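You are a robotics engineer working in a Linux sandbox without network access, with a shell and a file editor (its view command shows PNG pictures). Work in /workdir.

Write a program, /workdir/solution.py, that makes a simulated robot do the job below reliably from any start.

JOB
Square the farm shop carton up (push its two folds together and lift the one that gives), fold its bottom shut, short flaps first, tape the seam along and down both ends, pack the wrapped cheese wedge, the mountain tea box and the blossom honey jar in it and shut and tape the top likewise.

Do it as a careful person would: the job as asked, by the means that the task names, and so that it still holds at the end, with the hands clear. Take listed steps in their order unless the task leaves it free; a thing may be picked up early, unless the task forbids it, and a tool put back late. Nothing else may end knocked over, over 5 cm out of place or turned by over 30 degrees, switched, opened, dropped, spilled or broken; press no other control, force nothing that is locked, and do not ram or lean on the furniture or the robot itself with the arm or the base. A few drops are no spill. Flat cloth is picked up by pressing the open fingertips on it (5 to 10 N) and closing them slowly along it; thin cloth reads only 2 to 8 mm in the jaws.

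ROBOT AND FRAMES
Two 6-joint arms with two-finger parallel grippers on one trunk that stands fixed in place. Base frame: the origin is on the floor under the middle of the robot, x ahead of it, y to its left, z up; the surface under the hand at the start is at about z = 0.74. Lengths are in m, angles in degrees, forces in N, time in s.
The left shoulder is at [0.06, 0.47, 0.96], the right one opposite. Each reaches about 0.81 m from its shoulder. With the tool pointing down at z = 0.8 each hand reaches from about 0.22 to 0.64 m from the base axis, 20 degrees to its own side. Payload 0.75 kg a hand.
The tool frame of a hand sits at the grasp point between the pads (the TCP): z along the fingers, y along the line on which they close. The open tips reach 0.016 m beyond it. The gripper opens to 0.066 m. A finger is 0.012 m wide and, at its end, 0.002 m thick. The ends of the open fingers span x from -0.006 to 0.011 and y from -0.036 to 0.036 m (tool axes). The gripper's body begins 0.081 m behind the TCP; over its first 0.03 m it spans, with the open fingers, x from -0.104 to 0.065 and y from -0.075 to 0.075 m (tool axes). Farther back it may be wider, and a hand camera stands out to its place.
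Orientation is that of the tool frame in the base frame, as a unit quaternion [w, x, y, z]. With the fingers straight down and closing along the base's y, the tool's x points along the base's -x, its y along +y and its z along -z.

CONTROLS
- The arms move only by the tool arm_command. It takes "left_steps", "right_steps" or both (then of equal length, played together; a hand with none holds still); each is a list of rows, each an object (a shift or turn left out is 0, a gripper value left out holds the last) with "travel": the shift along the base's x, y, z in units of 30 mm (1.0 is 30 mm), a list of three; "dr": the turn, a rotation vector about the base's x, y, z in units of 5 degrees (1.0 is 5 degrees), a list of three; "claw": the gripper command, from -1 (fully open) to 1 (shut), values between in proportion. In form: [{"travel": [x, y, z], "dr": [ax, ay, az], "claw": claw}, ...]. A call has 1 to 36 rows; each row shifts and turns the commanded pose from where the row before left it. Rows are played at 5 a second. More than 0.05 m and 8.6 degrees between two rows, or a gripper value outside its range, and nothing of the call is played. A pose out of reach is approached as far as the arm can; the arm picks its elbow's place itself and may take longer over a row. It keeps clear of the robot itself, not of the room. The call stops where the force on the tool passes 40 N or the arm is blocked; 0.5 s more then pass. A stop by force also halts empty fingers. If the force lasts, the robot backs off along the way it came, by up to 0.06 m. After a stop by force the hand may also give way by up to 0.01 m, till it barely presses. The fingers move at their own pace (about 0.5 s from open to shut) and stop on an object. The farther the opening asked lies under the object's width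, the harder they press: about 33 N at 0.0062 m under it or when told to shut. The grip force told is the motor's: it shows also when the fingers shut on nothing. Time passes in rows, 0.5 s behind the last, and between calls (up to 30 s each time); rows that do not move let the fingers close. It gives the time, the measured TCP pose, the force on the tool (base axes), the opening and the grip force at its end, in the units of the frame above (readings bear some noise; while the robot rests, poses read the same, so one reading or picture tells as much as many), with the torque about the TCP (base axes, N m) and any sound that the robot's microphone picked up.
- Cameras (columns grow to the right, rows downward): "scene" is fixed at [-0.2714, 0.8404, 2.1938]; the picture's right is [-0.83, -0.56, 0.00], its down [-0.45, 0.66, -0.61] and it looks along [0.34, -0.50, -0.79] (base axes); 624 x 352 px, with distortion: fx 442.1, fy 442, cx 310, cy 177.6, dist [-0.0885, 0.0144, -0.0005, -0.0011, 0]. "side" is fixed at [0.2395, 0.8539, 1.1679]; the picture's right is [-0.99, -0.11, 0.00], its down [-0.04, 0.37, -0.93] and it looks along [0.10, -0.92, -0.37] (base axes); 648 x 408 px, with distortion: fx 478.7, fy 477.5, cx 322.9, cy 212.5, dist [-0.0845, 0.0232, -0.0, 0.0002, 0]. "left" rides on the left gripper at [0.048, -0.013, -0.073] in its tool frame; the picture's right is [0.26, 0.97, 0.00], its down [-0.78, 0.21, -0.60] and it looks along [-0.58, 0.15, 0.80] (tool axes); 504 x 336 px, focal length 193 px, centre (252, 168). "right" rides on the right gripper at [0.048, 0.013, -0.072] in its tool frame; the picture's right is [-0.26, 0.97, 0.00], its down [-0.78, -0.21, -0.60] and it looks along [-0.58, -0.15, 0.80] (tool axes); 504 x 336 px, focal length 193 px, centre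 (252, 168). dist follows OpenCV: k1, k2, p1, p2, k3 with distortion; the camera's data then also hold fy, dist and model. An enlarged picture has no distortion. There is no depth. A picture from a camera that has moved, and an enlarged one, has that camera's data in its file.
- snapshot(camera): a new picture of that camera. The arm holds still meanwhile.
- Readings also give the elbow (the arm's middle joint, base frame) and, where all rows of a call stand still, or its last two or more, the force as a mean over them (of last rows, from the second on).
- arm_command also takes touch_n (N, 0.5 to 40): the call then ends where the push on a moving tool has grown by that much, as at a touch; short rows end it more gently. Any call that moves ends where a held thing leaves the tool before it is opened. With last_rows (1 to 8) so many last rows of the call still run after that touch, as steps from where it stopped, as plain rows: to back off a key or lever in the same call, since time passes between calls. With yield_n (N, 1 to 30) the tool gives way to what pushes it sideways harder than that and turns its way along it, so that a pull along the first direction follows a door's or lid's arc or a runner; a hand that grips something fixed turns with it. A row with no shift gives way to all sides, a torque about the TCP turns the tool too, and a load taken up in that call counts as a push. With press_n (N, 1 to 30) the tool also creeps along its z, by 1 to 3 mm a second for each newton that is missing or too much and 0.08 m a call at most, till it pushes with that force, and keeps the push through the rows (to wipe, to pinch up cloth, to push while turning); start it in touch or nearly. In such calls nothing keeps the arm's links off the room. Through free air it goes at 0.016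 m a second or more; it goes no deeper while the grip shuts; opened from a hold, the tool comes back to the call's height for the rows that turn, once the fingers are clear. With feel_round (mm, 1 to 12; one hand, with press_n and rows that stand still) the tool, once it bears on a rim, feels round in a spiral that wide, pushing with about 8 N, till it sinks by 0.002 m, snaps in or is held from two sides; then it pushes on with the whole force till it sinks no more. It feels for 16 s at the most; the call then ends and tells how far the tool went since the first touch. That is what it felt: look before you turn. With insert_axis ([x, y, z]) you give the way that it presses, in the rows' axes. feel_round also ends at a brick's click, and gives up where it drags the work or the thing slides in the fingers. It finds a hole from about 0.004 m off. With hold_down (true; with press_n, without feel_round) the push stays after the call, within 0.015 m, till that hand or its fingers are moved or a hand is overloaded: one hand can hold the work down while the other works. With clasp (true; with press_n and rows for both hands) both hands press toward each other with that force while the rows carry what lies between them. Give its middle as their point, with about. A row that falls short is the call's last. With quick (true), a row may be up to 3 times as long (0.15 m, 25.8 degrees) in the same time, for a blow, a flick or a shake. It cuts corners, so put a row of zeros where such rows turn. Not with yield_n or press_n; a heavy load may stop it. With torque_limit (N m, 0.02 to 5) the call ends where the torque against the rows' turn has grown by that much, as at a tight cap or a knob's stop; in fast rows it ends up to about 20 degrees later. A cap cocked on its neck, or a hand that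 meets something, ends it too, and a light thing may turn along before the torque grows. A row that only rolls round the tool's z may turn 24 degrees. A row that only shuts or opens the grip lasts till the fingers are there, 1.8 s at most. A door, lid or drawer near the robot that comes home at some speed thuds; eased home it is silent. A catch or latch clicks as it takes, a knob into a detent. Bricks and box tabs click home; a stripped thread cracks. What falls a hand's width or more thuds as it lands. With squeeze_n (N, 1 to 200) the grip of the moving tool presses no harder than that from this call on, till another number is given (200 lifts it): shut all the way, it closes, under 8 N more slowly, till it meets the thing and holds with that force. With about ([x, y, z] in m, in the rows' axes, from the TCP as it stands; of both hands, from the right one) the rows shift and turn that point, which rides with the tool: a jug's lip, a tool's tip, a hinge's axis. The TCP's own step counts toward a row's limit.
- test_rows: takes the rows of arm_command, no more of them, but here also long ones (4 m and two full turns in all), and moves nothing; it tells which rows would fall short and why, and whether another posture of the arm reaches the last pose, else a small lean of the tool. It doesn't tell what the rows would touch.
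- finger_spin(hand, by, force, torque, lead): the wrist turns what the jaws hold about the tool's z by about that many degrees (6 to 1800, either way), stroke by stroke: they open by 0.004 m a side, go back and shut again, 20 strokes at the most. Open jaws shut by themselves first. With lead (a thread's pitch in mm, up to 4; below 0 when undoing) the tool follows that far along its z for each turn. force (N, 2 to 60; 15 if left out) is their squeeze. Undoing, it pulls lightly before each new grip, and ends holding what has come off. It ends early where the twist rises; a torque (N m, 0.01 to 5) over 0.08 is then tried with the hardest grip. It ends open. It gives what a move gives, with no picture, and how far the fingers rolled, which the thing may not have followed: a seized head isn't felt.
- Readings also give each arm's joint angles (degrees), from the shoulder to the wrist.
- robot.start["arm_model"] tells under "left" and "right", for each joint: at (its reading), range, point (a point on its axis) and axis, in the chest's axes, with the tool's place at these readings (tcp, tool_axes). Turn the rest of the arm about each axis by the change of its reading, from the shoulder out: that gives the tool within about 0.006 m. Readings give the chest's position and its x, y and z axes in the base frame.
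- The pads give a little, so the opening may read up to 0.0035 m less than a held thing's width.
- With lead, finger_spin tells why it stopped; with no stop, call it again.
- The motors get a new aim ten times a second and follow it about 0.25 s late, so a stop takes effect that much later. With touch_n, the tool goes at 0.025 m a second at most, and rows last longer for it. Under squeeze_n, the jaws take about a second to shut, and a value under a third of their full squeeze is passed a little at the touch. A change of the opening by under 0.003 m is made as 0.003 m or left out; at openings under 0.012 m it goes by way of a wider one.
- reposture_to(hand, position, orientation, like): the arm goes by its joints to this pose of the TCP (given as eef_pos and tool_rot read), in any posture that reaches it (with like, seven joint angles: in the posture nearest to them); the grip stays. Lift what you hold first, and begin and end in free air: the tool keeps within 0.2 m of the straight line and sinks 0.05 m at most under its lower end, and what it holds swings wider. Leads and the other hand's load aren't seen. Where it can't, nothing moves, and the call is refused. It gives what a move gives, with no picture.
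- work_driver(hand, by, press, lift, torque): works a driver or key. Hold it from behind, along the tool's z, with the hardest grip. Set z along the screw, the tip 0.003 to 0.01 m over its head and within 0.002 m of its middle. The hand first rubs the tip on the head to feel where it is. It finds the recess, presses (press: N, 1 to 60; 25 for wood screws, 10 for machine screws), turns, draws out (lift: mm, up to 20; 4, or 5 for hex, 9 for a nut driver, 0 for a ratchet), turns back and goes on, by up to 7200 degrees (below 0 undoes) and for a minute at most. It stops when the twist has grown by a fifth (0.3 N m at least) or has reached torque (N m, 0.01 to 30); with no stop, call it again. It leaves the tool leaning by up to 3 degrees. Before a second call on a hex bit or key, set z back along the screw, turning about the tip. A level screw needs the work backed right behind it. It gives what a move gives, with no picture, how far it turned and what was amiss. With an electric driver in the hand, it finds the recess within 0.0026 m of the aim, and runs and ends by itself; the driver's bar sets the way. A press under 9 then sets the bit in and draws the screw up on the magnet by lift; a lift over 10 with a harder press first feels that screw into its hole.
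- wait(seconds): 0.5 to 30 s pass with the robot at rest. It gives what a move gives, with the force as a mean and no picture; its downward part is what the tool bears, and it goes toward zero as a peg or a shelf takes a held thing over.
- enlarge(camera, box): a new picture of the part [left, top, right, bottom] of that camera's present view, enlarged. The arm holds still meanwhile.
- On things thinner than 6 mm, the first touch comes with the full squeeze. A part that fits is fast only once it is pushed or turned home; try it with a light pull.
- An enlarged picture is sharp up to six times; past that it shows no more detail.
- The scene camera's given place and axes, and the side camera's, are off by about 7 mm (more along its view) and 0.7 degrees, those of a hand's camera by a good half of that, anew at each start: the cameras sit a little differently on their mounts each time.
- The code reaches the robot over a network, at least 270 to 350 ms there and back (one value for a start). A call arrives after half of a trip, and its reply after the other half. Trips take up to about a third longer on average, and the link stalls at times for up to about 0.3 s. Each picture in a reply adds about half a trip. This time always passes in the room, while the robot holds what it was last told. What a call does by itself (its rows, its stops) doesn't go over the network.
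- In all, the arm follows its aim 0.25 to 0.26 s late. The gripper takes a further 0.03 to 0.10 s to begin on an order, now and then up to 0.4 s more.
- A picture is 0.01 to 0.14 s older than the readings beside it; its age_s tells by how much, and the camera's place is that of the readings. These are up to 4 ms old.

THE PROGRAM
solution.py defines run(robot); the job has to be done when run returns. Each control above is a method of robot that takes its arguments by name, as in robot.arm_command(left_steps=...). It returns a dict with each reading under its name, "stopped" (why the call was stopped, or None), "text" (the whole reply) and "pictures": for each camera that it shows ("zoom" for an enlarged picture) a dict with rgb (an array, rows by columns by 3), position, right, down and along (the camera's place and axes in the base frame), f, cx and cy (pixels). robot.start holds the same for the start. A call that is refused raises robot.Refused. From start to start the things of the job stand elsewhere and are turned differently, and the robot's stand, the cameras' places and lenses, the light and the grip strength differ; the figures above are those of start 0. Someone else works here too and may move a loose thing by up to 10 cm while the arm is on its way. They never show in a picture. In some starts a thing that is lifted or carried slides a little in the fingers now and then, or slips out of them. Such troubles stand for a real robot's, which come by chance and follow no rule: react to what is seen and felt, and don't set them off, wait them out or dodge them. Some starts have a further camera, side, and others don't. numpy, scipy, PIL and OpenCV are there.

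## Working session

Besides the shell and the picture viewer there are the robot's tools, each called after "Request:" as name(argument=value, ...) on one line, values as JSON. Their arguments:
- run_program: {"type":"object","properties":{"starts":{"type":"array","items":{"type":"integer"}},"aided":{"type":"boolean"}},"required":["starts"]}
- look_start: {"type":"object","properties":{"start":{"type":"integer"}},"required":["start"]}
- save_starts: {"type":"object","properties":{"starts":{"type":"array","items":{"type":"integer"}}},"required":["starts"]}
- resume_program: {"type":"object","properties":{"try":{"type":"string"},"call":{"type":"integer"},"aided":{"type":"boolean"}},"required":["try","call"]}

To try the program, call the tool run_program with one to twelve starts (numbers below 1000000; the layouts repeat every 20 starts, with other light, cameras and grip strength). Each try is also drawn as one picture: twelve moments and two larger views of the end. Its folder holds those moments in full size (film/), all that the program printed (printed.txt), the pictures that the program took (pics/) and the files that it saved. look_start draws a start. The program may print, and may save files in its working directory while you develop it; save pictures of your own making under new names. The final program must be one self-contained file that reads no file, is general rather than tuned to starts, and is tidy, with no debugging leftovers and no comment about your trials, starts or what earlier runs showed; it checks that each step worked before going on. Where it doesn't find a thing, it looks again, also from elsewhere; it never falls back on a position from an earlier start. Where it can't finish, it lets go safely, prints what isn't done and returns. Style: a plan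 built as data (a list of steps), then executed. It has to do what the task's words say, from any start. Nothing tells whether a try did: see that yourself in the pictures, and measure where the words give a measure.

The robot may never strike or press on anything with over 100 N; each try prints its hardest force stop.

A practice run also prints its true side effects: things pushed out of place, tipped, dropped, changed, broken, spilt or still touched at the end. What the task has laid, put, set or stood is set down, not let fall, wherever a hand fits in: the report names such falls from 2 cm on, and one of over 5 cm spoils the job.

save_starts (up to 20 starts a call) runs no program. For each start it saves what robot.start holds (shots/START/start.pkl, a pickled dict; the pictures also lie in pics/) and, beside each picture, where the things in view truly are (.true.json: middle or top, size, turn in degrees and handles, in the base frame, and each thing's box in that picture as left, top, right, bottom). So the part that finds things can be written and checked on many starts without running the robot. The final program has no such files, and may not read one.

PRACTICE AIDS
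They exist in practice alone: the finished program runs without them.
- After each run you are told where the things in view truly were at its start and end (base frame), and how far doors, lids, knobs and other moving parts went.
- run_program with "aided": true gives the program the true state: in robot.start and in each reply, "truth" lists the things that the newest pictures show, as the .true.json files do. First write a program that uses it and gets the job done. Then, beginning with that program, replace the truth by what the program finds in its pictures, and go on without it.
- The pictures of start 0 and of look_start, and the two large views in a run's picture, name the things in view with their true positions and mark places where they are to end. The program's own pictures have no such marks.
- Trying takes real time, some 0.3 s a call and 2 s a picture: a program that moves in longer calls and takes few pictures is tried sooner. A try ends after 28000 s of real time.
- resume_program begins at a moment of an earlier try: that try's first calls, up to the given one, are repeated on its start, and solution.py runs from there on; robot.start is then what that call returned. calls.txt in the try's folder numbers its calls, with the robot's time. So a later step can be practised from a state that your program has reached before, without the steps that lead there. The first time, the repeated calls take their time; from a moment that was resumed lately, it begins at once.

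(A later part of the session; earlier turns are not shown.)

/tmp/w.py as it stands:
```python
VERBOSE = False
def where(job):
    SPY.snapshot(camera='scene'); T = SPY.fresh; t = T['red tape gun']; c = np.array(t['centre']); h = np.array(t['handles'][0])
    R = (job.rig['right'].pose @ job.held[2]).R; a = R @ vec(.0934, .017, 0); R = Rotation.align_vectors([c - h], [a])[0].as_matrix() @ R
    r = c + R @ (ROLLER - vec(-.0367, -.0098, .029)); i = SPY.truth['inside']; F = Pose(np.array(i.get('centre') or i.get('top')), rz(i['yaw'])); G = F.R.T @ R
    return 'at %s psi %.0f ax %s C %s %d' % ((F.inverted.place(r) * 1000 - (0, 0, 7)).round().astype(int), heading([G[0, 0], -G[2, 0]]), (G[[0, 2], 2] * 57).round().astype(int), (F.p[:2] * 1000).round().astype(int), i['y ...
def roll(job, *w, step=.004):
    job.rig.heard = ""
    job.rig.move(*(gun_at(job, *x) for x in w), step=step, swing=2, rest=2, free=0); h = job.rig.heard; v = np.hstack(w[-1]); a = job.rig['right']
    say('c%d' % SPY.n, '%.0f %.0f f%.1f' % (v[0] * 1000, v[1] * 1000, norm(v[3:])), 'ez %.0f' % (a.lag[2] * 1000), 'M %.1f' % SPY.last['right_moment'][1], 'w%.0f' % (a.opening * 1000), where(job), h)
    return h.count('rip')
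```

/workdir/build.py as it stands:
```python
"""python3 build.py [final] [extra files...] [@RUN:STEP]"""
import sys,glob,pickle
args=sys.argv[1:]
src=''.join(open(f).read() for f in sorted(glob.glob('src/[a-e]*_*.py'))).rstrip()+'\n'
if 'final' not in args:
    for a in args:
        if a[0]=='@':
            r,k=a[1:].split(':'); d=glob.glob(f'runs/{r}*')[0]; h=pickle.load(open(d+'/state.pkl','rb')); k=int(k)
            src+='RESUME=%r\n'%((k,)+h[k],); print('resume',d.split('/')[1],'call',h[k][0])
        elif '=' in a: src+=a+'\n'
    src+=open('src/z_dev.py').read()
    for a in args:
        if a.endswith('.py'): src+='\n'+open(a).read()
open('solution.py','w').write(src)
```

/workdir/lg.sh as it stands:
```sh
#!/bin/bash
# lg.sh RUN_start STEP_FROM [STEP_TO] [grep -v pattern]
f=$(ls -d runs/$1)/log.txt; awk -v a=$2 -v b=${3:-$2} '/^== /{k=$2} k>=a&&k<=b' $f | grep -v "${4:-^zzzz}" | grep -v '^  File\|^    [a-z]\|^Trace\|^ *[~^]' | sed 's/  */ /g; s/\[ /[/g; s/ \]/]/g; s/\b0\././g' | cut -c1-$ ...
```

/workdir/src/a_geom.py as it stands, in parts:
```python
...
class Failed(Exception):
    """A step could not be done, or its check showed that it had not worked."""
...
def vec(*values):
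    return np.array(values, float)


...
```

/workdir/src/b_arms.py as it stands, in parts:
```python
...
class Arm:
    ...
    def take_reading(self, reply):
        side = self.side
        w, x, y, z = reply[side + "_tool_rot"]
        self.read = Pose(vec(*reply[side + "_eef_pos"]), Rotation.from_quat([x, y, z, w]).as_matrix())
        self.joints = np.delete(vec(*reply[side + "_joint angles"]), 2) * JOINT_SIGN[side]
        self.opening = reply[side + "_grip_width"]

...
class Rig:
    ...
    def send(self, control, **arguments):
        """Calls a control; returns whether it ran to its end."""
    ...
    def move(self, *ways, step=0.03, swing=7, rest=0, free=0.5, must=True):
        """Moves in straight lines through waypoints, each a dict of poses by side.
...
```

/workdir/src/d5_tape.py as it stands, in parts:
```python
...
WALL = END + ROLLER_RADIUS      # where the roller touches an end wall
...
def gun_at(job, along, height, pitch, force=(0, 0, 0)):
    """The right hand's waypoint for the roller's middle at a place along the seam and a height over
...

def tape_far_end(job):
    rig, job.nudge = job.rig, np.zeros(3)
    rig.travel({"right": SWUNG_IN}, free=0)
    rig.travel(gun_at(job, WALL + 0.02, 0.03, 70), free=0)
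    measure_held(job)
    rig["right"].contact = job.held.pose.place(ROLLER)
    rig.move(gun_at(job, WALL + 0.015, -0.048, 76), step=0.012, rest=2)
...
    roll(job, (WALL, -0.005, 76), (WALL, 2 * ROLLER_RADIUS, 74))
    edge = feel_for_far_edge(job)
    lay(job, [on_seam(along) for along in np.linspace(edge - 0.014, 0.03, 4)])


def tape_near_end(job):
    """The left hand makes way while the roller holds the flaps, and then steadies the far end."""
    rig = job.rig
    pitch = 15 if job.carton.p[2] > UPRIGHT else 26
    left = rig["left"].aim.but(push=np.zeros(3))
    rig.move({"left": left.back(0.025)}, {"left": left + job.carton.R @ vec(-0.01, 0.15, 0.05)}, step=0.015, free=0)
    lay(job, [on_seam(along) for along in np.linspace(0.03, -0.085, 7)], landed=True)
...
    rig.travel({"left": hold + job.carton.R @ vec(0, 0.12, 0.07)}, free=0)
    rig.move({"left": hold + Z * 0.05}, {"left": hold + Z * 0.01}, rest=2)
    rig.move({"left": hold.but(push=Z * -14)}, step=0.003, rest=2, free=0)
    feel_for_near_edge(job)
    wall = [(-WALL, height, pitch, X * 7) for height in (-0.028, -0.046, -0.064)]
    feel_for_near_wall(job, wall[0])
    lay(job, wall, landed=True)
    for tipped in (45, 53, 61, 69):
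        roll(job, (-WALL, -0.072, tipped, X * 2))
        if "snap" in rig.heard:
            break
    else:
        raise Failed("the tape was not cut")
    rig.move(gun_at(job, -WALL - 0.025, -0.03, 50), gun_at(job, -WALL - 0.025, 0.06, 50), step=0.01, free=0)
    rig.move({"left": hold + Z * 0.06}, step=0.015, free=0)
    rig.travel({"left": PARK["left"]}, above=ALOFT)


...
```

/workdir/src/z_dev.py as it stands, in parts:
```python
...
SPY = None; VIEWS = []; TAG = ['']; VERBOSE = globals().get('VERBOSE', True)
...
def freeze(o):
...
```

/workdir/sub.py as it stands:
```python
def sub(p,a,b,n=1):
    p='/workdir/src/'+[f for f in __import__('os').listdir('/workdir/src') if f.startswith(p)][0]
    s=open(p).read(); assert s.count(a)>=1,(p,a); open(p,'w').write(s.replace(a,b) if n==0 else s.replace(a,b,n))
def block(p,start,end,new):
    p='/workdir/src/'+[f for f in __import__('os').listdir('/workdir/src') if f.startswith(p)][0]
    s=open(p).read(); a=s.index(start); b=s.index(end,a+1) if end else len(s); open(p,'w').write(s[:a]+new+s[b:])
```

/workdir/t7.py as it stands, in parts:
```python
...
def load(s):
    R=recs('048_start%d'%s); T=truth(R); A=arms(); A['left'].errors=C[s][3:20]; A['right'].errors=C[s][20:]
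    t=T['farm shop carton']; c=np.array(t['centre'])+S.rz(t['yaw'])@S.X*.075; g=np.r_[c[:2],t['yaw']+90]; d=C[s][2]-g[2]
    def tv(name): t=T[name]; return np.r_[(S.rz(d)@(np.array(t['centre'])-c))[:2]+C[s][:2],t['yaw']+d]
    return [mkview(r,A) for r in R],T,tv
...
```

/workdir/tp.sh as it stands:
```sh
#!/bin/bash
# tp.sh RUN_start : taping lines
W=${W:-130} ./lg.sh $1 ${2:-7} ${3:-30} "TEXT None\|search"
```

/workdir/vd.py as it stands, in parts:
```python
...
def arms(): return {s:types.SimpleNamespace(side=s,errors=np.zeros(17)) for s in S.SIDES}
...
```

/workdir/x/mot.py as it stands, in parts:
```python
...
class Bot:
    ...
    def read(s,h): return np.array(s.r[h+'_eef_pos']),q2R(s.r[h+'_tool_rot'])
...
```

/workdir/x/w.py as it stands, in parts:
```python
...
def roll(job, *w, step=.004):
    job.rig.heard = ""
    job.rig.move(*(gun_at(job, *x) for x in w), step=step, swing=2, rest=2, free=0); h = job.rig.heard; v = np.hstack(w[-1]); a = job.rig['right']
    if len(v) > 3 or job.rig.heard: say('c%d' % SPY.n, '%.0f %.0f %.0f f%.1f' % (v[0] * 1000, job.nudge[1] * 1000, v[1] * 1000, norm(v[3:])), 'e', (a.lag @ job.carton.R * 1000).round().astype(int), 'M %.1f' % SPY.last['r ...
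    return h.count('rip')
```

```bash
cd /workdir; for r in 038 040 042 062 064 065; do f=$(ls -d runs/${r}_*|head -1)/log.txt; echo "-- $r"; grep -n -i -B2 'snap' $f | grep -v TEXT | sed 's/  */ /g' | cut -c1-190 | tail -7; done; ls runs/000* runs/00[1-9]* -d | head -20; ls v pics | head -40
```

```text
-- 038
26- c246 r [ 0.158 -0.025 1.058] e [-2.3 0.5 6.6] [ 0.3 0.3 -0. ] F [-3. 2. -8.] w 0.0217 q [ 89 -7 115 -53 33 13]
27-
28:heard: snap None
-- 040
35- c253 r [ 0.128 -0.026 1.027] e [ 1. -1.2 8.5] [ 0.4 0.1 -0.4] F [ -2. 2. -10.] w 0.0229 q [ 96 -5 123 -85 35 34]
36- c254 r [ 0.142 -0.025 1.036] e [ 0.5 -0.2 8.4] [ 0.5 0.2 -0.5] F [ -2. 1. -10.] w 0.0229 q [ 92 -7 121 -74 30 25]
37: HEARD : snap
-- 042
-- 062
-- 064
50-c238 -125 -14 f8.0 ez 3 M 0.8 w19 at [-128 -17 -6] psi 15 ax [-8 -1] C [358 -19] -19 
51-c240 -125 -14 f10.0 ez 5 M 0.3 w19 at [-118 -55 9] psi 11 ax [-20 -1] C [358 -20] -19 
53:c242 -125 -14 f12.0 ez 4 M 0.4 w19 at [-114 -57 10] psi 10 ax [-21 -1] C [358 -20] -19 : snap
-- 065
32-c241 -125 -50 f2.0 ez -5 M 0.2 w19 at [-137 -36 -56] psi 48 ax [-10 7] C [359 -19] -19 
33-c243 -125 -50 f2.0 ez -3 M 0.2 w19 at [-138 -31 -54] psi 54 ax [-8 7] C [359 -19] -19 
35:c245 -125 -50 f2.0 ez -0 M 0.2 w19 at [-141 -30 -51] psi 60 ax [-8 7] C [359 -19] -19 : snap
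runs/002_start4
runs/003_start0
runs/004_start10
runs/004_start19
runs/004_start7
runs/005_start10
runs/006_start10
runs/007_start10
runs/008_start10
runs/008_start2
runs/009_start1
pics:

v:
a.png
all_right0.png
all_right1.png
all_scene0.png
all_scene1.png
all_side0.png
all_side1.png
b.png
cal10.pkl
cal19.pkl
cal48.pkl
cal7.pkl
m48.pkl
s0_left.png
s0_right.png
s0_scene.png
s0_side.pngls: cannot access 'runs/000*': No such file or directory
```

```bash
cd /workdir; cat > x/cut.py <<'EOF'
def cut(job):
    rig = job.rig; job.nudge = vec(-.009, 0, 0)
    for a in rig.arms.values(): a.take_reading(SPY.start)
    r = rig['right']; r.aim = gun_at(job, -WALL, -.064, 15, X * 7)['right']; r.order = r.read
    rig.send('arm_command', right_steps=[{}]); 
EOF
python3 - <<'EOF'
import re
s=open('/workdir/src/z_dev.py').read()
print('ok' if 'def logged' in s else 'no')
EOF
cat > x/cut.py <<'EOF'
def mark(job, k):
    h = pickle.load(open('state.pkl', 'rb')); h[k] = (SPY.n, freeze(job)); pickle.dump(h, open('state.pkl', 'wb'))
_lay = lay
def lay(job, st, landed=False):
    _lay(job, st, landed)
    if st[0][0] == -WALL:
        mark(job, 11)
        for p in (30, 40, 45, 50, 55, 60, 65, 70):
            roll(job, (-WALL, -.052, p, X * 4))
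            if 'snap' in job.rig.heard: break
        raise Stop
EOF
python3 build.py x/w.py x/cut.py HALT=1 @069_start8:10
```

```text
ok
resume 069_start8 call 218
```

Request:
resume_program(try="069_start8", call=218, aided=true)

```text
start 8: the program ran to its end; ended at 694 s after 45 calls; force stops 0; side effects: parcel back bottom is still touched; parcel gun is still touched; picture: runs/071_start8/film.png
truly, at the start (base frame, m): farm shop carton middle [0.356, -0.258, 0.742], turned -128.0 degrees; wrapped cheese wedge middle [0.397, 0.005, 0.76], turned 82.0 degrees; farm shop carton inside top [0.321, -0.231, 0.818], turned -128.0 degrees; mountain tea box middle [0.523, 0.071, 0.76], turned -74.0 degrees; blossom honey jar middle [0.296, -0.066, 0.771], turned 18.0 degrees; farm shop carton back wall middle [0.264, -0.376, 0.751], turned to 178.0 degrees (shut 90.0, open 0.0); farm shop carton back top flap middle [0.334, -0.431, 0.751], turned to 0.0 degrees (shut 90.0, open 0.0); farm shop carton back bottom flap middle [0.194, -0.322, 0.751], turned to 0.0 degrees (shut 90.0, open 0.0); farm shop carton left bottom flap middle [0.311, -0.178, 0.748], turned to 0.0 degrees (shut 90.0, open 0.0); farm shop carton left wall middle [0.378, -0.23, 0.748], turned to 2.0 degrees (shut 90.0, open 0.0); farm shop carton front top flap middle [0.426, -0.313, 0.742], turned to 0.0 degrees (shut 90.0, open 0.0); farm shop carton front bottom flap middle [0.286, -0.203, 0.742], turned to 0.0 degrees (shut 90.0, open 0.0); farm shop carton left top flap middle [0.445, -0.282, 0.748], turned to 0.0 degrees (shut 90.0, open 0.0); leaflet middle [0.647, -0.309, 0.873], turned -101.0 degrees
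truly, at the end (base frame, m): farm shop carton middle [0.323, -0.096, 0.867], turned -19.0 degrees; wrapped cheese wedge middle [0.569, 0.254, 0.76], turned 59.0 degrees; farm shop carton inside top [0.348, -0.023, 0.912], turned -19.0 degrees; mountain tea box middle [0.25, 0.208, 0.76], turned 91.0 degrees; blossom honey jar middle [0.566, 0.089, 0.771], turned -52.0 degrees; red tape gun middle [0.172, 0.034, 1.011], turned -9.0 degrees; farm shop carton back bottom flap middle [0.354, 0.015, 0.917], turned to 90.5 degrees (shut 90.0, open 0.0); farm shop carton front bottom flap middle [0.335, -0.06, 0.917], turned to 90.3 degrees (shut 90.0, open 0.0); farm shop carton back wall middle [0.366, 0.052, 0.867], turned to 87.7 degrees (shut 90.0, open 0.0); farm shop carton left bottom flap middle [0.275, 0.003, 0.911], turned to 95.4 degrees (shut 90.0, open 0.0); farm shop carton right top flap middle [0.45, -0.058, 0.781], turned to 0.0 degrees (shut 90.0, open 0.0); farm shop carton back top flap middle [0.366, 0.052, 0.778], turned to -1.2 degrees (shut 90.0, open 0.0); farm shop carton left wall middle [0.238, 0.014, 0.868], turned to 92.4 degrees (shut 90.0, open 0.0); farm shop carton left top flap middle [0.238, 0.014, 0.783], turned to -0.0 degrees (shut 90.0, open 0.0); leaflet middle [0.647, -0.309, 0.873], turned -101.0 degrees
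truly, parts that move: farm shop carton back wall turns from 90 (shut) to 0 (open) degrees: 178 at the start, 87.6 to 178 on the way, 87.7 at the end; farm shop carton back top flap turns from 90 (shut) to 0 (open) degrees: 0 at the start, -2.7 to 0 on the way, -1.2 at the end; farm shop carton back bottom flap turns from 90 (shut) to 0 (open) degrees: 0 at the start, 0 to 90.5 on the way, 90.5 at the end; farm shop carton left bottom flap turns from 90 (shut) to 0 (open) degrees: 0 at the start, 0 to 95.4 on the way, 95.4 at the end; farm shop carton left wall turns from 90 (shut) to 0 (open) degrees: 2 at the start, 2 to 92.4 on the way, 92.4 at the end; farm shop carton front top flap turns from 90 (shut) to 0 (open) degrees: 0 at the start, 0 to 0 on the way, 0 at the end; farm shop carton front bottom flap turns from 90 (shut) to 0 (open) degrees: 0 at the start, 0 to 90.4 on the way, 90.3 at the end; farm shop carton left top flap turns from 90 (shut) to 0 (open) degrees: 0 at the start, 0 to 0 on the way, -0 at the end
calls 263
```

```bash
cd /workdir; ./tp.sh 071_start8 10 | cut -c1-110 | tail -12
```

```text
c239 -101 0 12 f9.0 e [3 1 -7] M -.1 w22 at [-91 5 13] psi 37 ax [2 -11] dC [-12 -13] : rip
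c241 -108 0 12 f9.0 e [3 1 -6] M -.1 w22 at [-99 9 14] psi 35 ax [2 -12] dC [-12 -13] 
c243 -115 0 12 f9.0 e [-5 0 -8] M -.1 w22 at [-119 8 6] psi 37 ax [1 -13] dC [-12 -13] 
c245 -122 0 12 f9.0 e [0 0 -14] M .2 w22 at [-131 1 -10] psi 41 ax [-2 -13] dC [-12 -13] 
c248 -125 0 -28 f7.0 e [1 -1 3] M .7 w22 at [-129 6 -14] psi 13 ax [16 -3] dC [-11 -11] : rip
c250 -125 0 -28 f7.0 e [1 0 2] M .8 w22 at [-128 3 -15] psi 13 ax [16 -3] dC [-11 -12] 
c252 -125 0 -46 f7.0 e [0 -1 4] M .7 w22 at [-129 5 -29] psi 13 ax [15 -3] dC [-10 -12] : rip
c254 -125 0 -64 f7.0 e [0 -1 4] M .8 w22 at [-130 5 -49] psi 13 ax [15 -3] dC [-10 -12] : rip
c256 -125 0 -52 f4.0 e [3 0 -5] M .4 w22 at [-128 7 -50] psi 30 ax [14 -3] dC [-10 -12] 
c258 -125 0 -52 f4.0 e [2 2 -5] M .4 w22 at [-129 9 -51] psi 41 ax [12 -2] dC [-10 -12] 
c260 -125 0 -52 f4.0 e [1 1 -4] M .4 w22 at [-127 8 -50] psi 45 ax [10 -2] dC [-10 -12] 
c262 -125 0 -52 f4.0 e [0 2 -4] M .4 w22 at [-129 9 -50] psi 50 ax [7 -2] dC [-10 -12] : snap
```

```bash
cd /workdir
cat > /tmp/ed.py <<'EOF'
from sub import *
block('d5','    for tipped in','    rig.move(gun_at(job, -WALL - 0.025, -0.03','''    cut_tape(job)
''')
sub('d5','def tape_far_end','''def cut_tape(job):
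    """Tips the gun over its roller till the blade meets the wall and the tape is heard to snap."""
    job.nudge[2] = 0
    for height, pitch in itertools.product((-0.048, -0.038), (45, 51, 57, 63)):
        roll(job, (-WALL, height, pitch, X * 4))
        if "snap" in job.rig.heard:
            return
    raise Failed("the tape was not cut")


def tape_far_end''')
EOF
python3 /tmp/ed.py; python3 build.py; python3 dry2.py 10 | tail -3;  python3 build.py x/w.py HALT=1 @069_start8:10
```

```text
calls 316
10 cpu 7 clock 1188
   == 5 fold the bottom's !!! c89 ['gap 0.027']
resume 069_start8 call 218
```

Request:
resume_program(try="069_start8", call=218, aided=true)

```text
start 8: the program ran to its end; ended at 776 s after 64 calls; force stops 0; side effects: none; picture: runs/072_start8/film.png
truly, at the start (base frame, m): farm shop carton middle [0.356, -0.258, 0.742], turned -128.0 degrees; wrapped cheese wedge middle [0.397, 0.005, 0.76], turned 82.0 degrees; farm shop carton inside top [0.321, -0.231, 0.818], turned -128.0 degrees; mountain tea box middle [0.523, 0.071, 0.76], turned -74.0 degrees; blossom honey jar middle [0.296, -0.066, 0.771], turned 18.0 degrees; farm shop carton back wall middle [0.264, -0.376, 0.751], turned to 178.0 degrees (shut 90.0, open 0.0); farm shop carton back top flap middle [0.334, -0.431, 0.751], turned to 0.0 degrees (shut 90.0, open 0.0); farm shop carton back bottom flap middle [0.194, -0.322, 0.751], turned to 0.0 degrees (shut 90.0, open 0.0); farm shop carton left bottom flap middle [0.311, -0.178, 0.748], turned to 0.0 degrees (shut 90.0, open 0.0); farm shop carton left wall middle [0.378, -0.23, 0.748], turned to 2.0 degrees (shut 90.0, open 0.0); farm shop carton front top flap middle [0.426, -0.313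, 0.742], turned to 0.0 degrees (shut 90.0, open 0.0); farm shop carton front bottom flap middle [0.286, -0.203, 0.742], turned to 0.0 degrees (shut 90.0, open 0.0); farm shop carton left top flap middle [0.445, -0.282, 0.748], turned to 0.0 degrees (shut 90.0, open 0.0); leaflet middle [0.647, -0.309, 0.873], turned -101.0 degrees
truly, at the end (base frame, m): farm shop carton middle [0.324, -0.092, 0.866], turned -18.0 degrees; wrapped cheese wedge middle [0.569, 0.254, 0.76], turned 59.0 degrees; farm shop carton inside top [0.348, -0.019, 0.911], turned -18.0 degrees; mountain tea box middle [0.25, 0.208, 0.76], turned 91.0 degrees; blossom honey jar middle [0.566, 0.089, 0.771], turned -52.0 degrees; farm shop carton front bottom flap middle [0.336, -0.056, 0.917], turned to 90.3 degrees (shut 90.0, open 0.0); farm shop carton back wall middle [0.366, 0.055, 0.866], turned to 87.7 degrees (shut 90.0, open 0.0); red tape gun middle [0.469, -0.659, 0.769], turned -5.0 degrees; farm shop carton back bottom flap middle [0.354, 0.019, 0.917], turned to 90.5 degrees (shut 90.0, open 0.0); farm shop carton front top flap middle [0.324, -0.092, 0.778], turned to 0.6 degrees (shut 90.0, open 0.0); leaflet middle [0.647, -0.309, 0.873], turned -101.0 degrees; farm shop carton left bottom flap middle [0.275, 0.006, 0.91], turned to 95.4 degrees (shut 90.0, open 0.0)
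truly, parts that move: farm shop carton back wall turns from 90 (shut) to 0 (open) degrees: 178 at the start, 87.6 to 178 on the way, 87.7 at the end; farm shop carton back top flap turns from 90 (shut) to 0 (open) degrees: 0 at the start, -2.9 to 1.2 on the way, 1.2 at the end; farm shop carton back bottom flap turns from 90 (shut) to 0 (open) degrees: 0 at the start, 0 to 90.5 on the way, 90.5 at the end; farm shop carton left bottom flap turns from 90 (shut) to 0 (open) degrees: 0 at the start, 0 to 95.4 on the way, 95.4 at the end; farm shop carton left wall turns from 90 (shut) to 0 (open) degrees: 2 at the start, 2 to 92.4 on the way, 92.3 at the end; farm shop carton front top flap turns from 90 (shut) to 0 (open) degrees: 0 at the start, 0 to 0.6 on the way, 0.6 at the end; farm shop carton front bottom flap turns from 90 (shut) to 0 (open) degrees: 0 at the start, 0 to 90.4 on the way, 90.3 at the end; farm shop carton left top flap turns from 90 (shut) to 0 (open) degrees: 0 at the start, 0 to 0 on the way, -0 at the end
calls 282
```

```bash
cd /workdir; ./tp.sh 072_start8 10 | cut -c1-125 | tail -n +14
```

```text
c248 -125 0 -28 f7.0 e [2 0 3] M .8 w22 at [-128 6 -14] psi 13 ax [16 -4] dC [-10 -12] : rip
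c250 -125 0 -28 f7.0 e [1 -1 3] M .7 w22 at [-128 6 -14] psi 13 ax [16 -4] dC [-10 -12] 
c252 -125 0 -46 f7.0 e [1 0 4] M .8 w22 at [-128 6 -30] psi 13 ax [16 -3] dC [-10 -12] : rip
c254 -125 0 -64 f7.0 e [1 -1 4] M .8 w22 at [-129 7 -46] psi 13 ax [15 -4] dC [-10 -12] : rip
c256 -125 0 -48 f4.0 e [4 3 -6] M .4 w22 at [-126 8 -48] psi 44 ax [6 -3] dC [-10 -12] 
c258 -125 0 -48 f4.0 e [2 1 -5] M .4 w22 at [-127 8 -47] psi 51 ax [5 -2] dC [-10 -12] : snap
== 11 put the tape gun back (call 262)
== 12 check the tape gun's place (call 271)
== 13 check the bottom's tape (call 275)
 TRUE c278 [.345 -.018 .866] hd -18.4 Zz -1.00 th 92 bbf=90 fbf=90 lbf=95 rbf=91
 carton [.35 -.019 -17.8 88.576 81.151 84.671 84.204 81.829] support [.79]
 bare [. . 1.] 0
 FAILED c282 the tape cannot be seen ['check_tape:1671', 'g:1827', 'bare_spots:1654']
```

```bash
cd /workdir; ls; wc -l src/*; cat src/d5_tape.py
```

```text
build.py
cal1.py
cal2.py
clr.py
dev.py
dry.py
dry2.py
grid.py
kp.py
lg.sh
lst.py
lst2.py
mk.py
mos.py
pics
plot.py
reach.py
runs
shots
solution.py
src
start0
sub.py
t1.py
t10.py
t11.py
t12.py
t13.py
t14.py
t15.py
t2.py
t3.py
t4.py
t5.py
t6.py
t7.py
t8.py
t9.py
tl.sh
tp.sh
v
vd.py
x
  208 src/a_geom.py
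  211 src/b_arms.py
  367 src/c_vision.py
  120 src/d1_find.py
  189 src/d2_goods.py
  162 src/d3_carton.py
  172 src/d4_flaps.py
  243 src/d5_tape.py
   80 src/e_plan.py
  133 src/z_dev.py
 1885 total


# ---------------------------------------------------------------------------------------------
# Steps: the tape gun
# ---------------------------------------------------------------------------------------------

DROOP = 44                      # the gun's head sinks by this much, till its tail bears on the hand
FLEX = 7                        # degrees by which it gives in the fingers, per N m
NOSE = 0.196                    # from the grip to where the head rests on the table
HEAD_WEIGHT = 3                 # as if it hung at the roller
WALL = END + ROLLER_RADIUS      # where the roller touches an end wall
FLAP_TOP = LONG_HINGE + BOARD / 2
LEAN = ((26, 42, 62, 76), (18, 15, 7, 5))           # by the handle's pitch
LANE = ((-90, 0, 90), (0.01, 0.014, 0.004))         # the aim beside the seam, by the way that the card faces
# Where the tape does not take: a shift across the seam, and a factor for the force.
REMEDIES = ((0, 1.15), (-0.009, 1.15), (0.009, 1.15), (-0.018, 1.15), (0.018, 1.15), (0, 1.4))
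SWUNG_OUT = Pose(vec(0.37, -0.45, 1.1), rz(199) @ DOWN)     # between these the gun is swung round
SWUNG_IN = Pose(SWUNG_OUT.p, rz(90) @ DOWN)


def take_gun(job):
    """Lifts the gun's handle in a light grip while its head stays down, and then grips it hard."""
    rig, arm = job.rig, job.rig["right"]
    rig.travel({"right": PARK["right"]}, above=ALOFT)
    find(job, GUN)
    for _ in range(5):
        fitting = (grip for grip in grips(GUN, (0, -10)) if can_hold(job, "right", GUN, job.places[GUN], grip))
        job.gun_grip = next(fitting, None)
        if job.gun_grip is None:
            raise Failed("the tape gun is out of the right hand's reach")
        if pick_up(job, "right", GUN, job.gun_grip, 10, 0.9):
            break
    else:
        raise Failed("the tape gun could not be picked up")
    if job.gun_home is None:
        job.gun_home = job.held.taken_from
    arm.load = (0.15, np.zeros(3))
    rig.move(*({"right": pose} for pose in gun_lift(job, job.held.taken_from)[1:]), step=0.012, rest=2, free=0)
    rig.grip("right", 0)
    arm.load = (0.25, vec(0.04, 0, 0.05))
    rig.travel({"right": SWUNG_OUT}, above=0.97, free=0)
    job.held.pose = Pose(X * 0.01, ry(-DROOP)) @ grips(GUN, [0])[0].inverted


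def gun_lift(job, place):
    """The hand's way up from the gun lying at a place, leaving the gun's head where it is."""
    pose = table_frame(place) @ job.gun_grip.but(opening=None)
    return [pose + NOSE * (pose.R[:, 0] * (1 - cos(angle)) + Z * sin(angle)) for angle in np.linspace(0, DROOP + 8, 5)]


def return_gun(job):
    rig = job.rig
    rest, *lower, top = gun_lift(job, job.gun_home)
    for pose in (SWUNG_IN, SWUNG_OUT)[norm(turn_of(rig["right"].aim.R @ rest.R.T)) < 60:]:
        rig.travel({"right": pose}, free=0)
    rig.travel({"right": top}, above=0.97, free=0)
    rig.move(*({"right": pose} for pose in lower[::-1]), step=0.015, free=0)
    rig["right"].load, rig["right"].contact = (0.0, TIP), TIP
    rig.move({"right": rest + Z * 0.0015}, step=0.008, rest=2, free=0)
    let_go(job)
    rig.move({"right": hover(rest)}, rest=1)


def check_gun(job):
    """Looks whether the gun lies where it was, and sets it right if it does not."""
    for _ in range(3):
        find(job, GUN)
        off = job.places[GUN] - job.gun_home
        if norm(off[:2]) < 0.03 and abs(wrap(off[2])) < 15:
            job.gun_home = None
            return
        take_gun(job)
        return_gun(job)
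    raise Failed("the tape gun is not back in its place")


def gun_at(job, along, height, pitch, force=(0, 0, 0)):
    """The right hand's waypoint for the roller's middle at a place along the seam and a height over
    the flaps, the handle raised by pitch and the roller pressing with a force. The gun leans on the
    roller's right end, so that the load keeps its tail against the hand."""
    facing = np.sign(along) * np.interp(height, (0, ROLLER_RADIUS), (90, 0))
    lean, lane = np.interp(pitch, *LEAN), np.interp(facing, *LANE)
    ahead, _, normal = ry(facing).T
    middle = vec(along, lane, FLAP_TOP + height) + job.nudge + normal * ROLLER_HALF * sin(lean)
    roller = job.carton @ Pose(middle, turn(lean * ahead) @ ry(pitch) @ rx(90))
    hand, push = roller @ (job.held.pose.inverted + -ROLLER), job.carton.R @ force
    flex = turn(FLEX * np.cross(roller.p - hand.p, push + Z * HEAD_WEIGHT))
    return {"right": Pose(hand.p, flex @ hand.R, push=push)}


def roll(job, *stations, step=0.004):
    """Moves the gun; returns whether tape was heard to come off the roll."""
    job.rig.heard = ""
    job.rig.move(*(gun_at(job, *station) for station in stations), step=step, swing=2, rest=2, free=0)
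    return "rip" in job.rig.heard


def on_seam(along, press=10):
    return along, ROLLER_RADIUS, np.interp(along, (-0.11, -0.08, 0, 0.035), (35, 42, 62, 66)), Z * -press


def pressing(station, share):
    return *station[:3], station[3] * share


def lifted(station):
    along, height, pitch, force = station
    return along - 0.012 * np.sign(force[0]), height - 0.012 * np.sign(force[2]), pitch


def lay(job, stations, landed=False):
    """Rolls the tape on through some stations. Where it falls silent, the roller goes back to where
    it was last heard and tries again, harder or a little to one side."""
    remedies, aside, share = iter(REMEDIES), job.nudge[1], 1
    at, heard, due = 0, 0, 2 * landed
    while at < len(stations):
        if not landed:
            roll(job, lifted(stations[at]), step=0.008)
        if roll(job, *[pressing(stations[at], 0)] * (not landed), pressing(stations[at], share)):
            heard, due = at, at + 2
        landed = at < due
        if landed:
            at += 1
            continue
        roll(job, lifted(stations[at]), step=0.008)
        shift, share = next(remedies, (None, None))
        if shift is None:
            raise Failed("the tape would not stick")
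        job.nudge[1], at = aside + shift, heard


def feel_for_far_edge(job):
    """Presses the roller down a little farther in each time, till it no longer slips off the edge."""
    for along in np.arange(0.106, 0.05, -0.007):
        station = on_seam(along, 12)
        roll(job, lifted(station), step=0.008)
        roll(job, pressing(station, 0), station)
        stays = job.rig["right"].lag[2] > -0.014
        roll(job, lifted(station), step=0.008)
        if stays:
            return along
    raise Failed("the roller would not stay on the seam")


def feel_for_near_edge(job):
    """Rolls on till the roller drops over the edge, which shows where the near wall is."""
    arm, level = job.rig["right"], -np.inf
    for along in np.arange(-0.094, -0.16, -0.007):
        roll(job, on_seam(along, 9))
        level = max(level, arm.lag[2])
        if arm.lag[2] < level - 0.0035:
            job.nudge[0] = along + END
            return
    raise Failed("the roller did not come to the end of the seam")


def feel_for_near_wall(job, station):
    """Presses the roller on a little lower each time, till it no longer rides up onto the top."""
    for _ in range(4):
        roll(job, lifted(station), step=0.008)
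        roll(job, pressing(station, 0), station)
        if job.rig["right"].lag @ job.carton.R[:, 0] < 0.01:
            return
        job.nudge[2] -= 0.01
    raise Failed("the roller would not stay on the near wall")


def cut_tape(job):
    """Tips the gun over its roller till the blade meets the wall and the tape is heard to snap."""
    job.nudge[2] = 0
    for height, pitch in itertools.product((-0.048, -0.038), (45, 51, 57, 63)):
        roll(job, (-WALL, height, pitch, X * 4))
        if "snap" in job.rig.heard:
            return
    raise Failed("the tape was not cut")


def tape_far_end(job):
    rig, job.nudge = job.rig, np.zeros(3)
    rig.travel({"right": SWUNG_IN}, free=0)
    rig.travel(gun_at(job, WALL + 0.02, 0.03, 70), free=0)
    measure_held(job)
    rig["right"].contact = job.held.pose.place(ROLLER)
    rig.move(gun_at(job, WALL + 0.015, -0.048, 76), step=0.012, rest=2)
    lay(job, [(WALL, height, 76, X * -force) for height, force in ((-0.05, 7.5), (-0.032, 8.2), (-0.014, 8.2))])
    roll(job, (WALL, -0.005, 76), (WALL, 2 * ROLLER_RADIUS, 74))
    edge = feel_for_far_edge(job)
    lay(job, [on_seam(along) for along in np.linspace(edge - 0.014, 0.03, 4)])


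def tape_near_end(job):
    """The left hand makes way while the roller holds the flaps, and then steadies the far end."""
    rig = job.rig
    pitch = 15 if job.carton.p[2] > UPRIGHT else 26
    left = rig["left"].aim.but(push=np.zeros(3))
    rig.move({"left": left.back(0.025)}, {"left": left + job.carton.R @ vec(-0.01, 0.15, 0.05)}, step=0.015, free=0)
    lay(job, [on_seam(along) for along in np.linspace(0.03, -0.085, 7)], landed=True)
    hold = job.carton @ tips_at((0.08, 0.012, FLAP_TOP), leaning(-70, 35, -160), opening=0.03)
    rig.travel({"left": hold + job.carton.R @ vec(0, 0.12, 0.07)}, free=0)
    rig.move({"left": hold + Z * 0.05}, {"left": hold + Z * 0.01}, rest=2)
    rig.move({"left": hold.but(push=Z * -14)}, step=0.003, rest=2, free=0)
    feel_for_near_edge(job)
    wall = [(-WALL, height, pitch, X * 7) for height in (-0.028, -0.046, -0.064)]
    feel_for_near_wall(job, wall[0])
    lay(job, wall, landed=True)
    cut_tape(job)
    rig.move(gun_at(job, -WALL - 0.025, -0.03, 50), gun_at(job, -WALL - 0.025, 0.06, 50), step=0.01, free=0)
    rig.move({"left": hold + Z * 0.06}, step=0.015, free=0)
    rig.travel({"left": PARK["left"]}, above=ALOFT)


def bare_spots(job, side, spots, normal):
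    """How many of some spots on a face of the carton have no tape on them. The tape's colour is
    deeper than that of the card on either side."""
    rig, middle = job.rig, job.carton.place(spots.mean(0))
    clear = job.carton.p[2] + FLAP_TOP + 0.04

    def slant(pose):
        sight = pose.place(rig[side].camera.p) - middle
        return min(sight @ job.carton.R @ normal / norm(sight), 0.7)

    poses = viewpoints(rig[side], middle, (0.22, 0.27, 0.33), clear)
    best = max(map(slant, poses), default=0)
    if best < 0.25:
        raise Failed("the tape cannot be seen")
    rig.travel({side: nearest(side, [pose for pose in poses if slant(pose) > best - 0.05])}, above=clear)
    view = rig.look(side)
    left, seam, right = (sample(view.saturation, view.project(job.carton.place(spots + Y * aside)))
                         for aside in (0.045, 0, -0.045))
    rig.travel({side: PARK[side]}, above=clear)
    return int((seam < np.minimum(left, right) + 0.12).sum())


def check_tape(job):
    measure_carton(job, (90, 90, 90, 90))
    job.rig.travel(PARK, above=ALOFT)
    down = FLAP_TOP - vec(0.012, 0.027, 0.042)
    faces = [("seam", "left", block(np.linspace(-0.1, 0.1, 12), [0], [FLAP_TOP]), Z),
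             ("near end", "left", block([-END], [0], down), -X),
             ("far end", "right", block([END], [0], down), X)]
    for name, side, spots, normal in faces:
        if bare_spots(job, side, spots, normal):
            raise Failed(f"the tape has a gap at the {name}")
```

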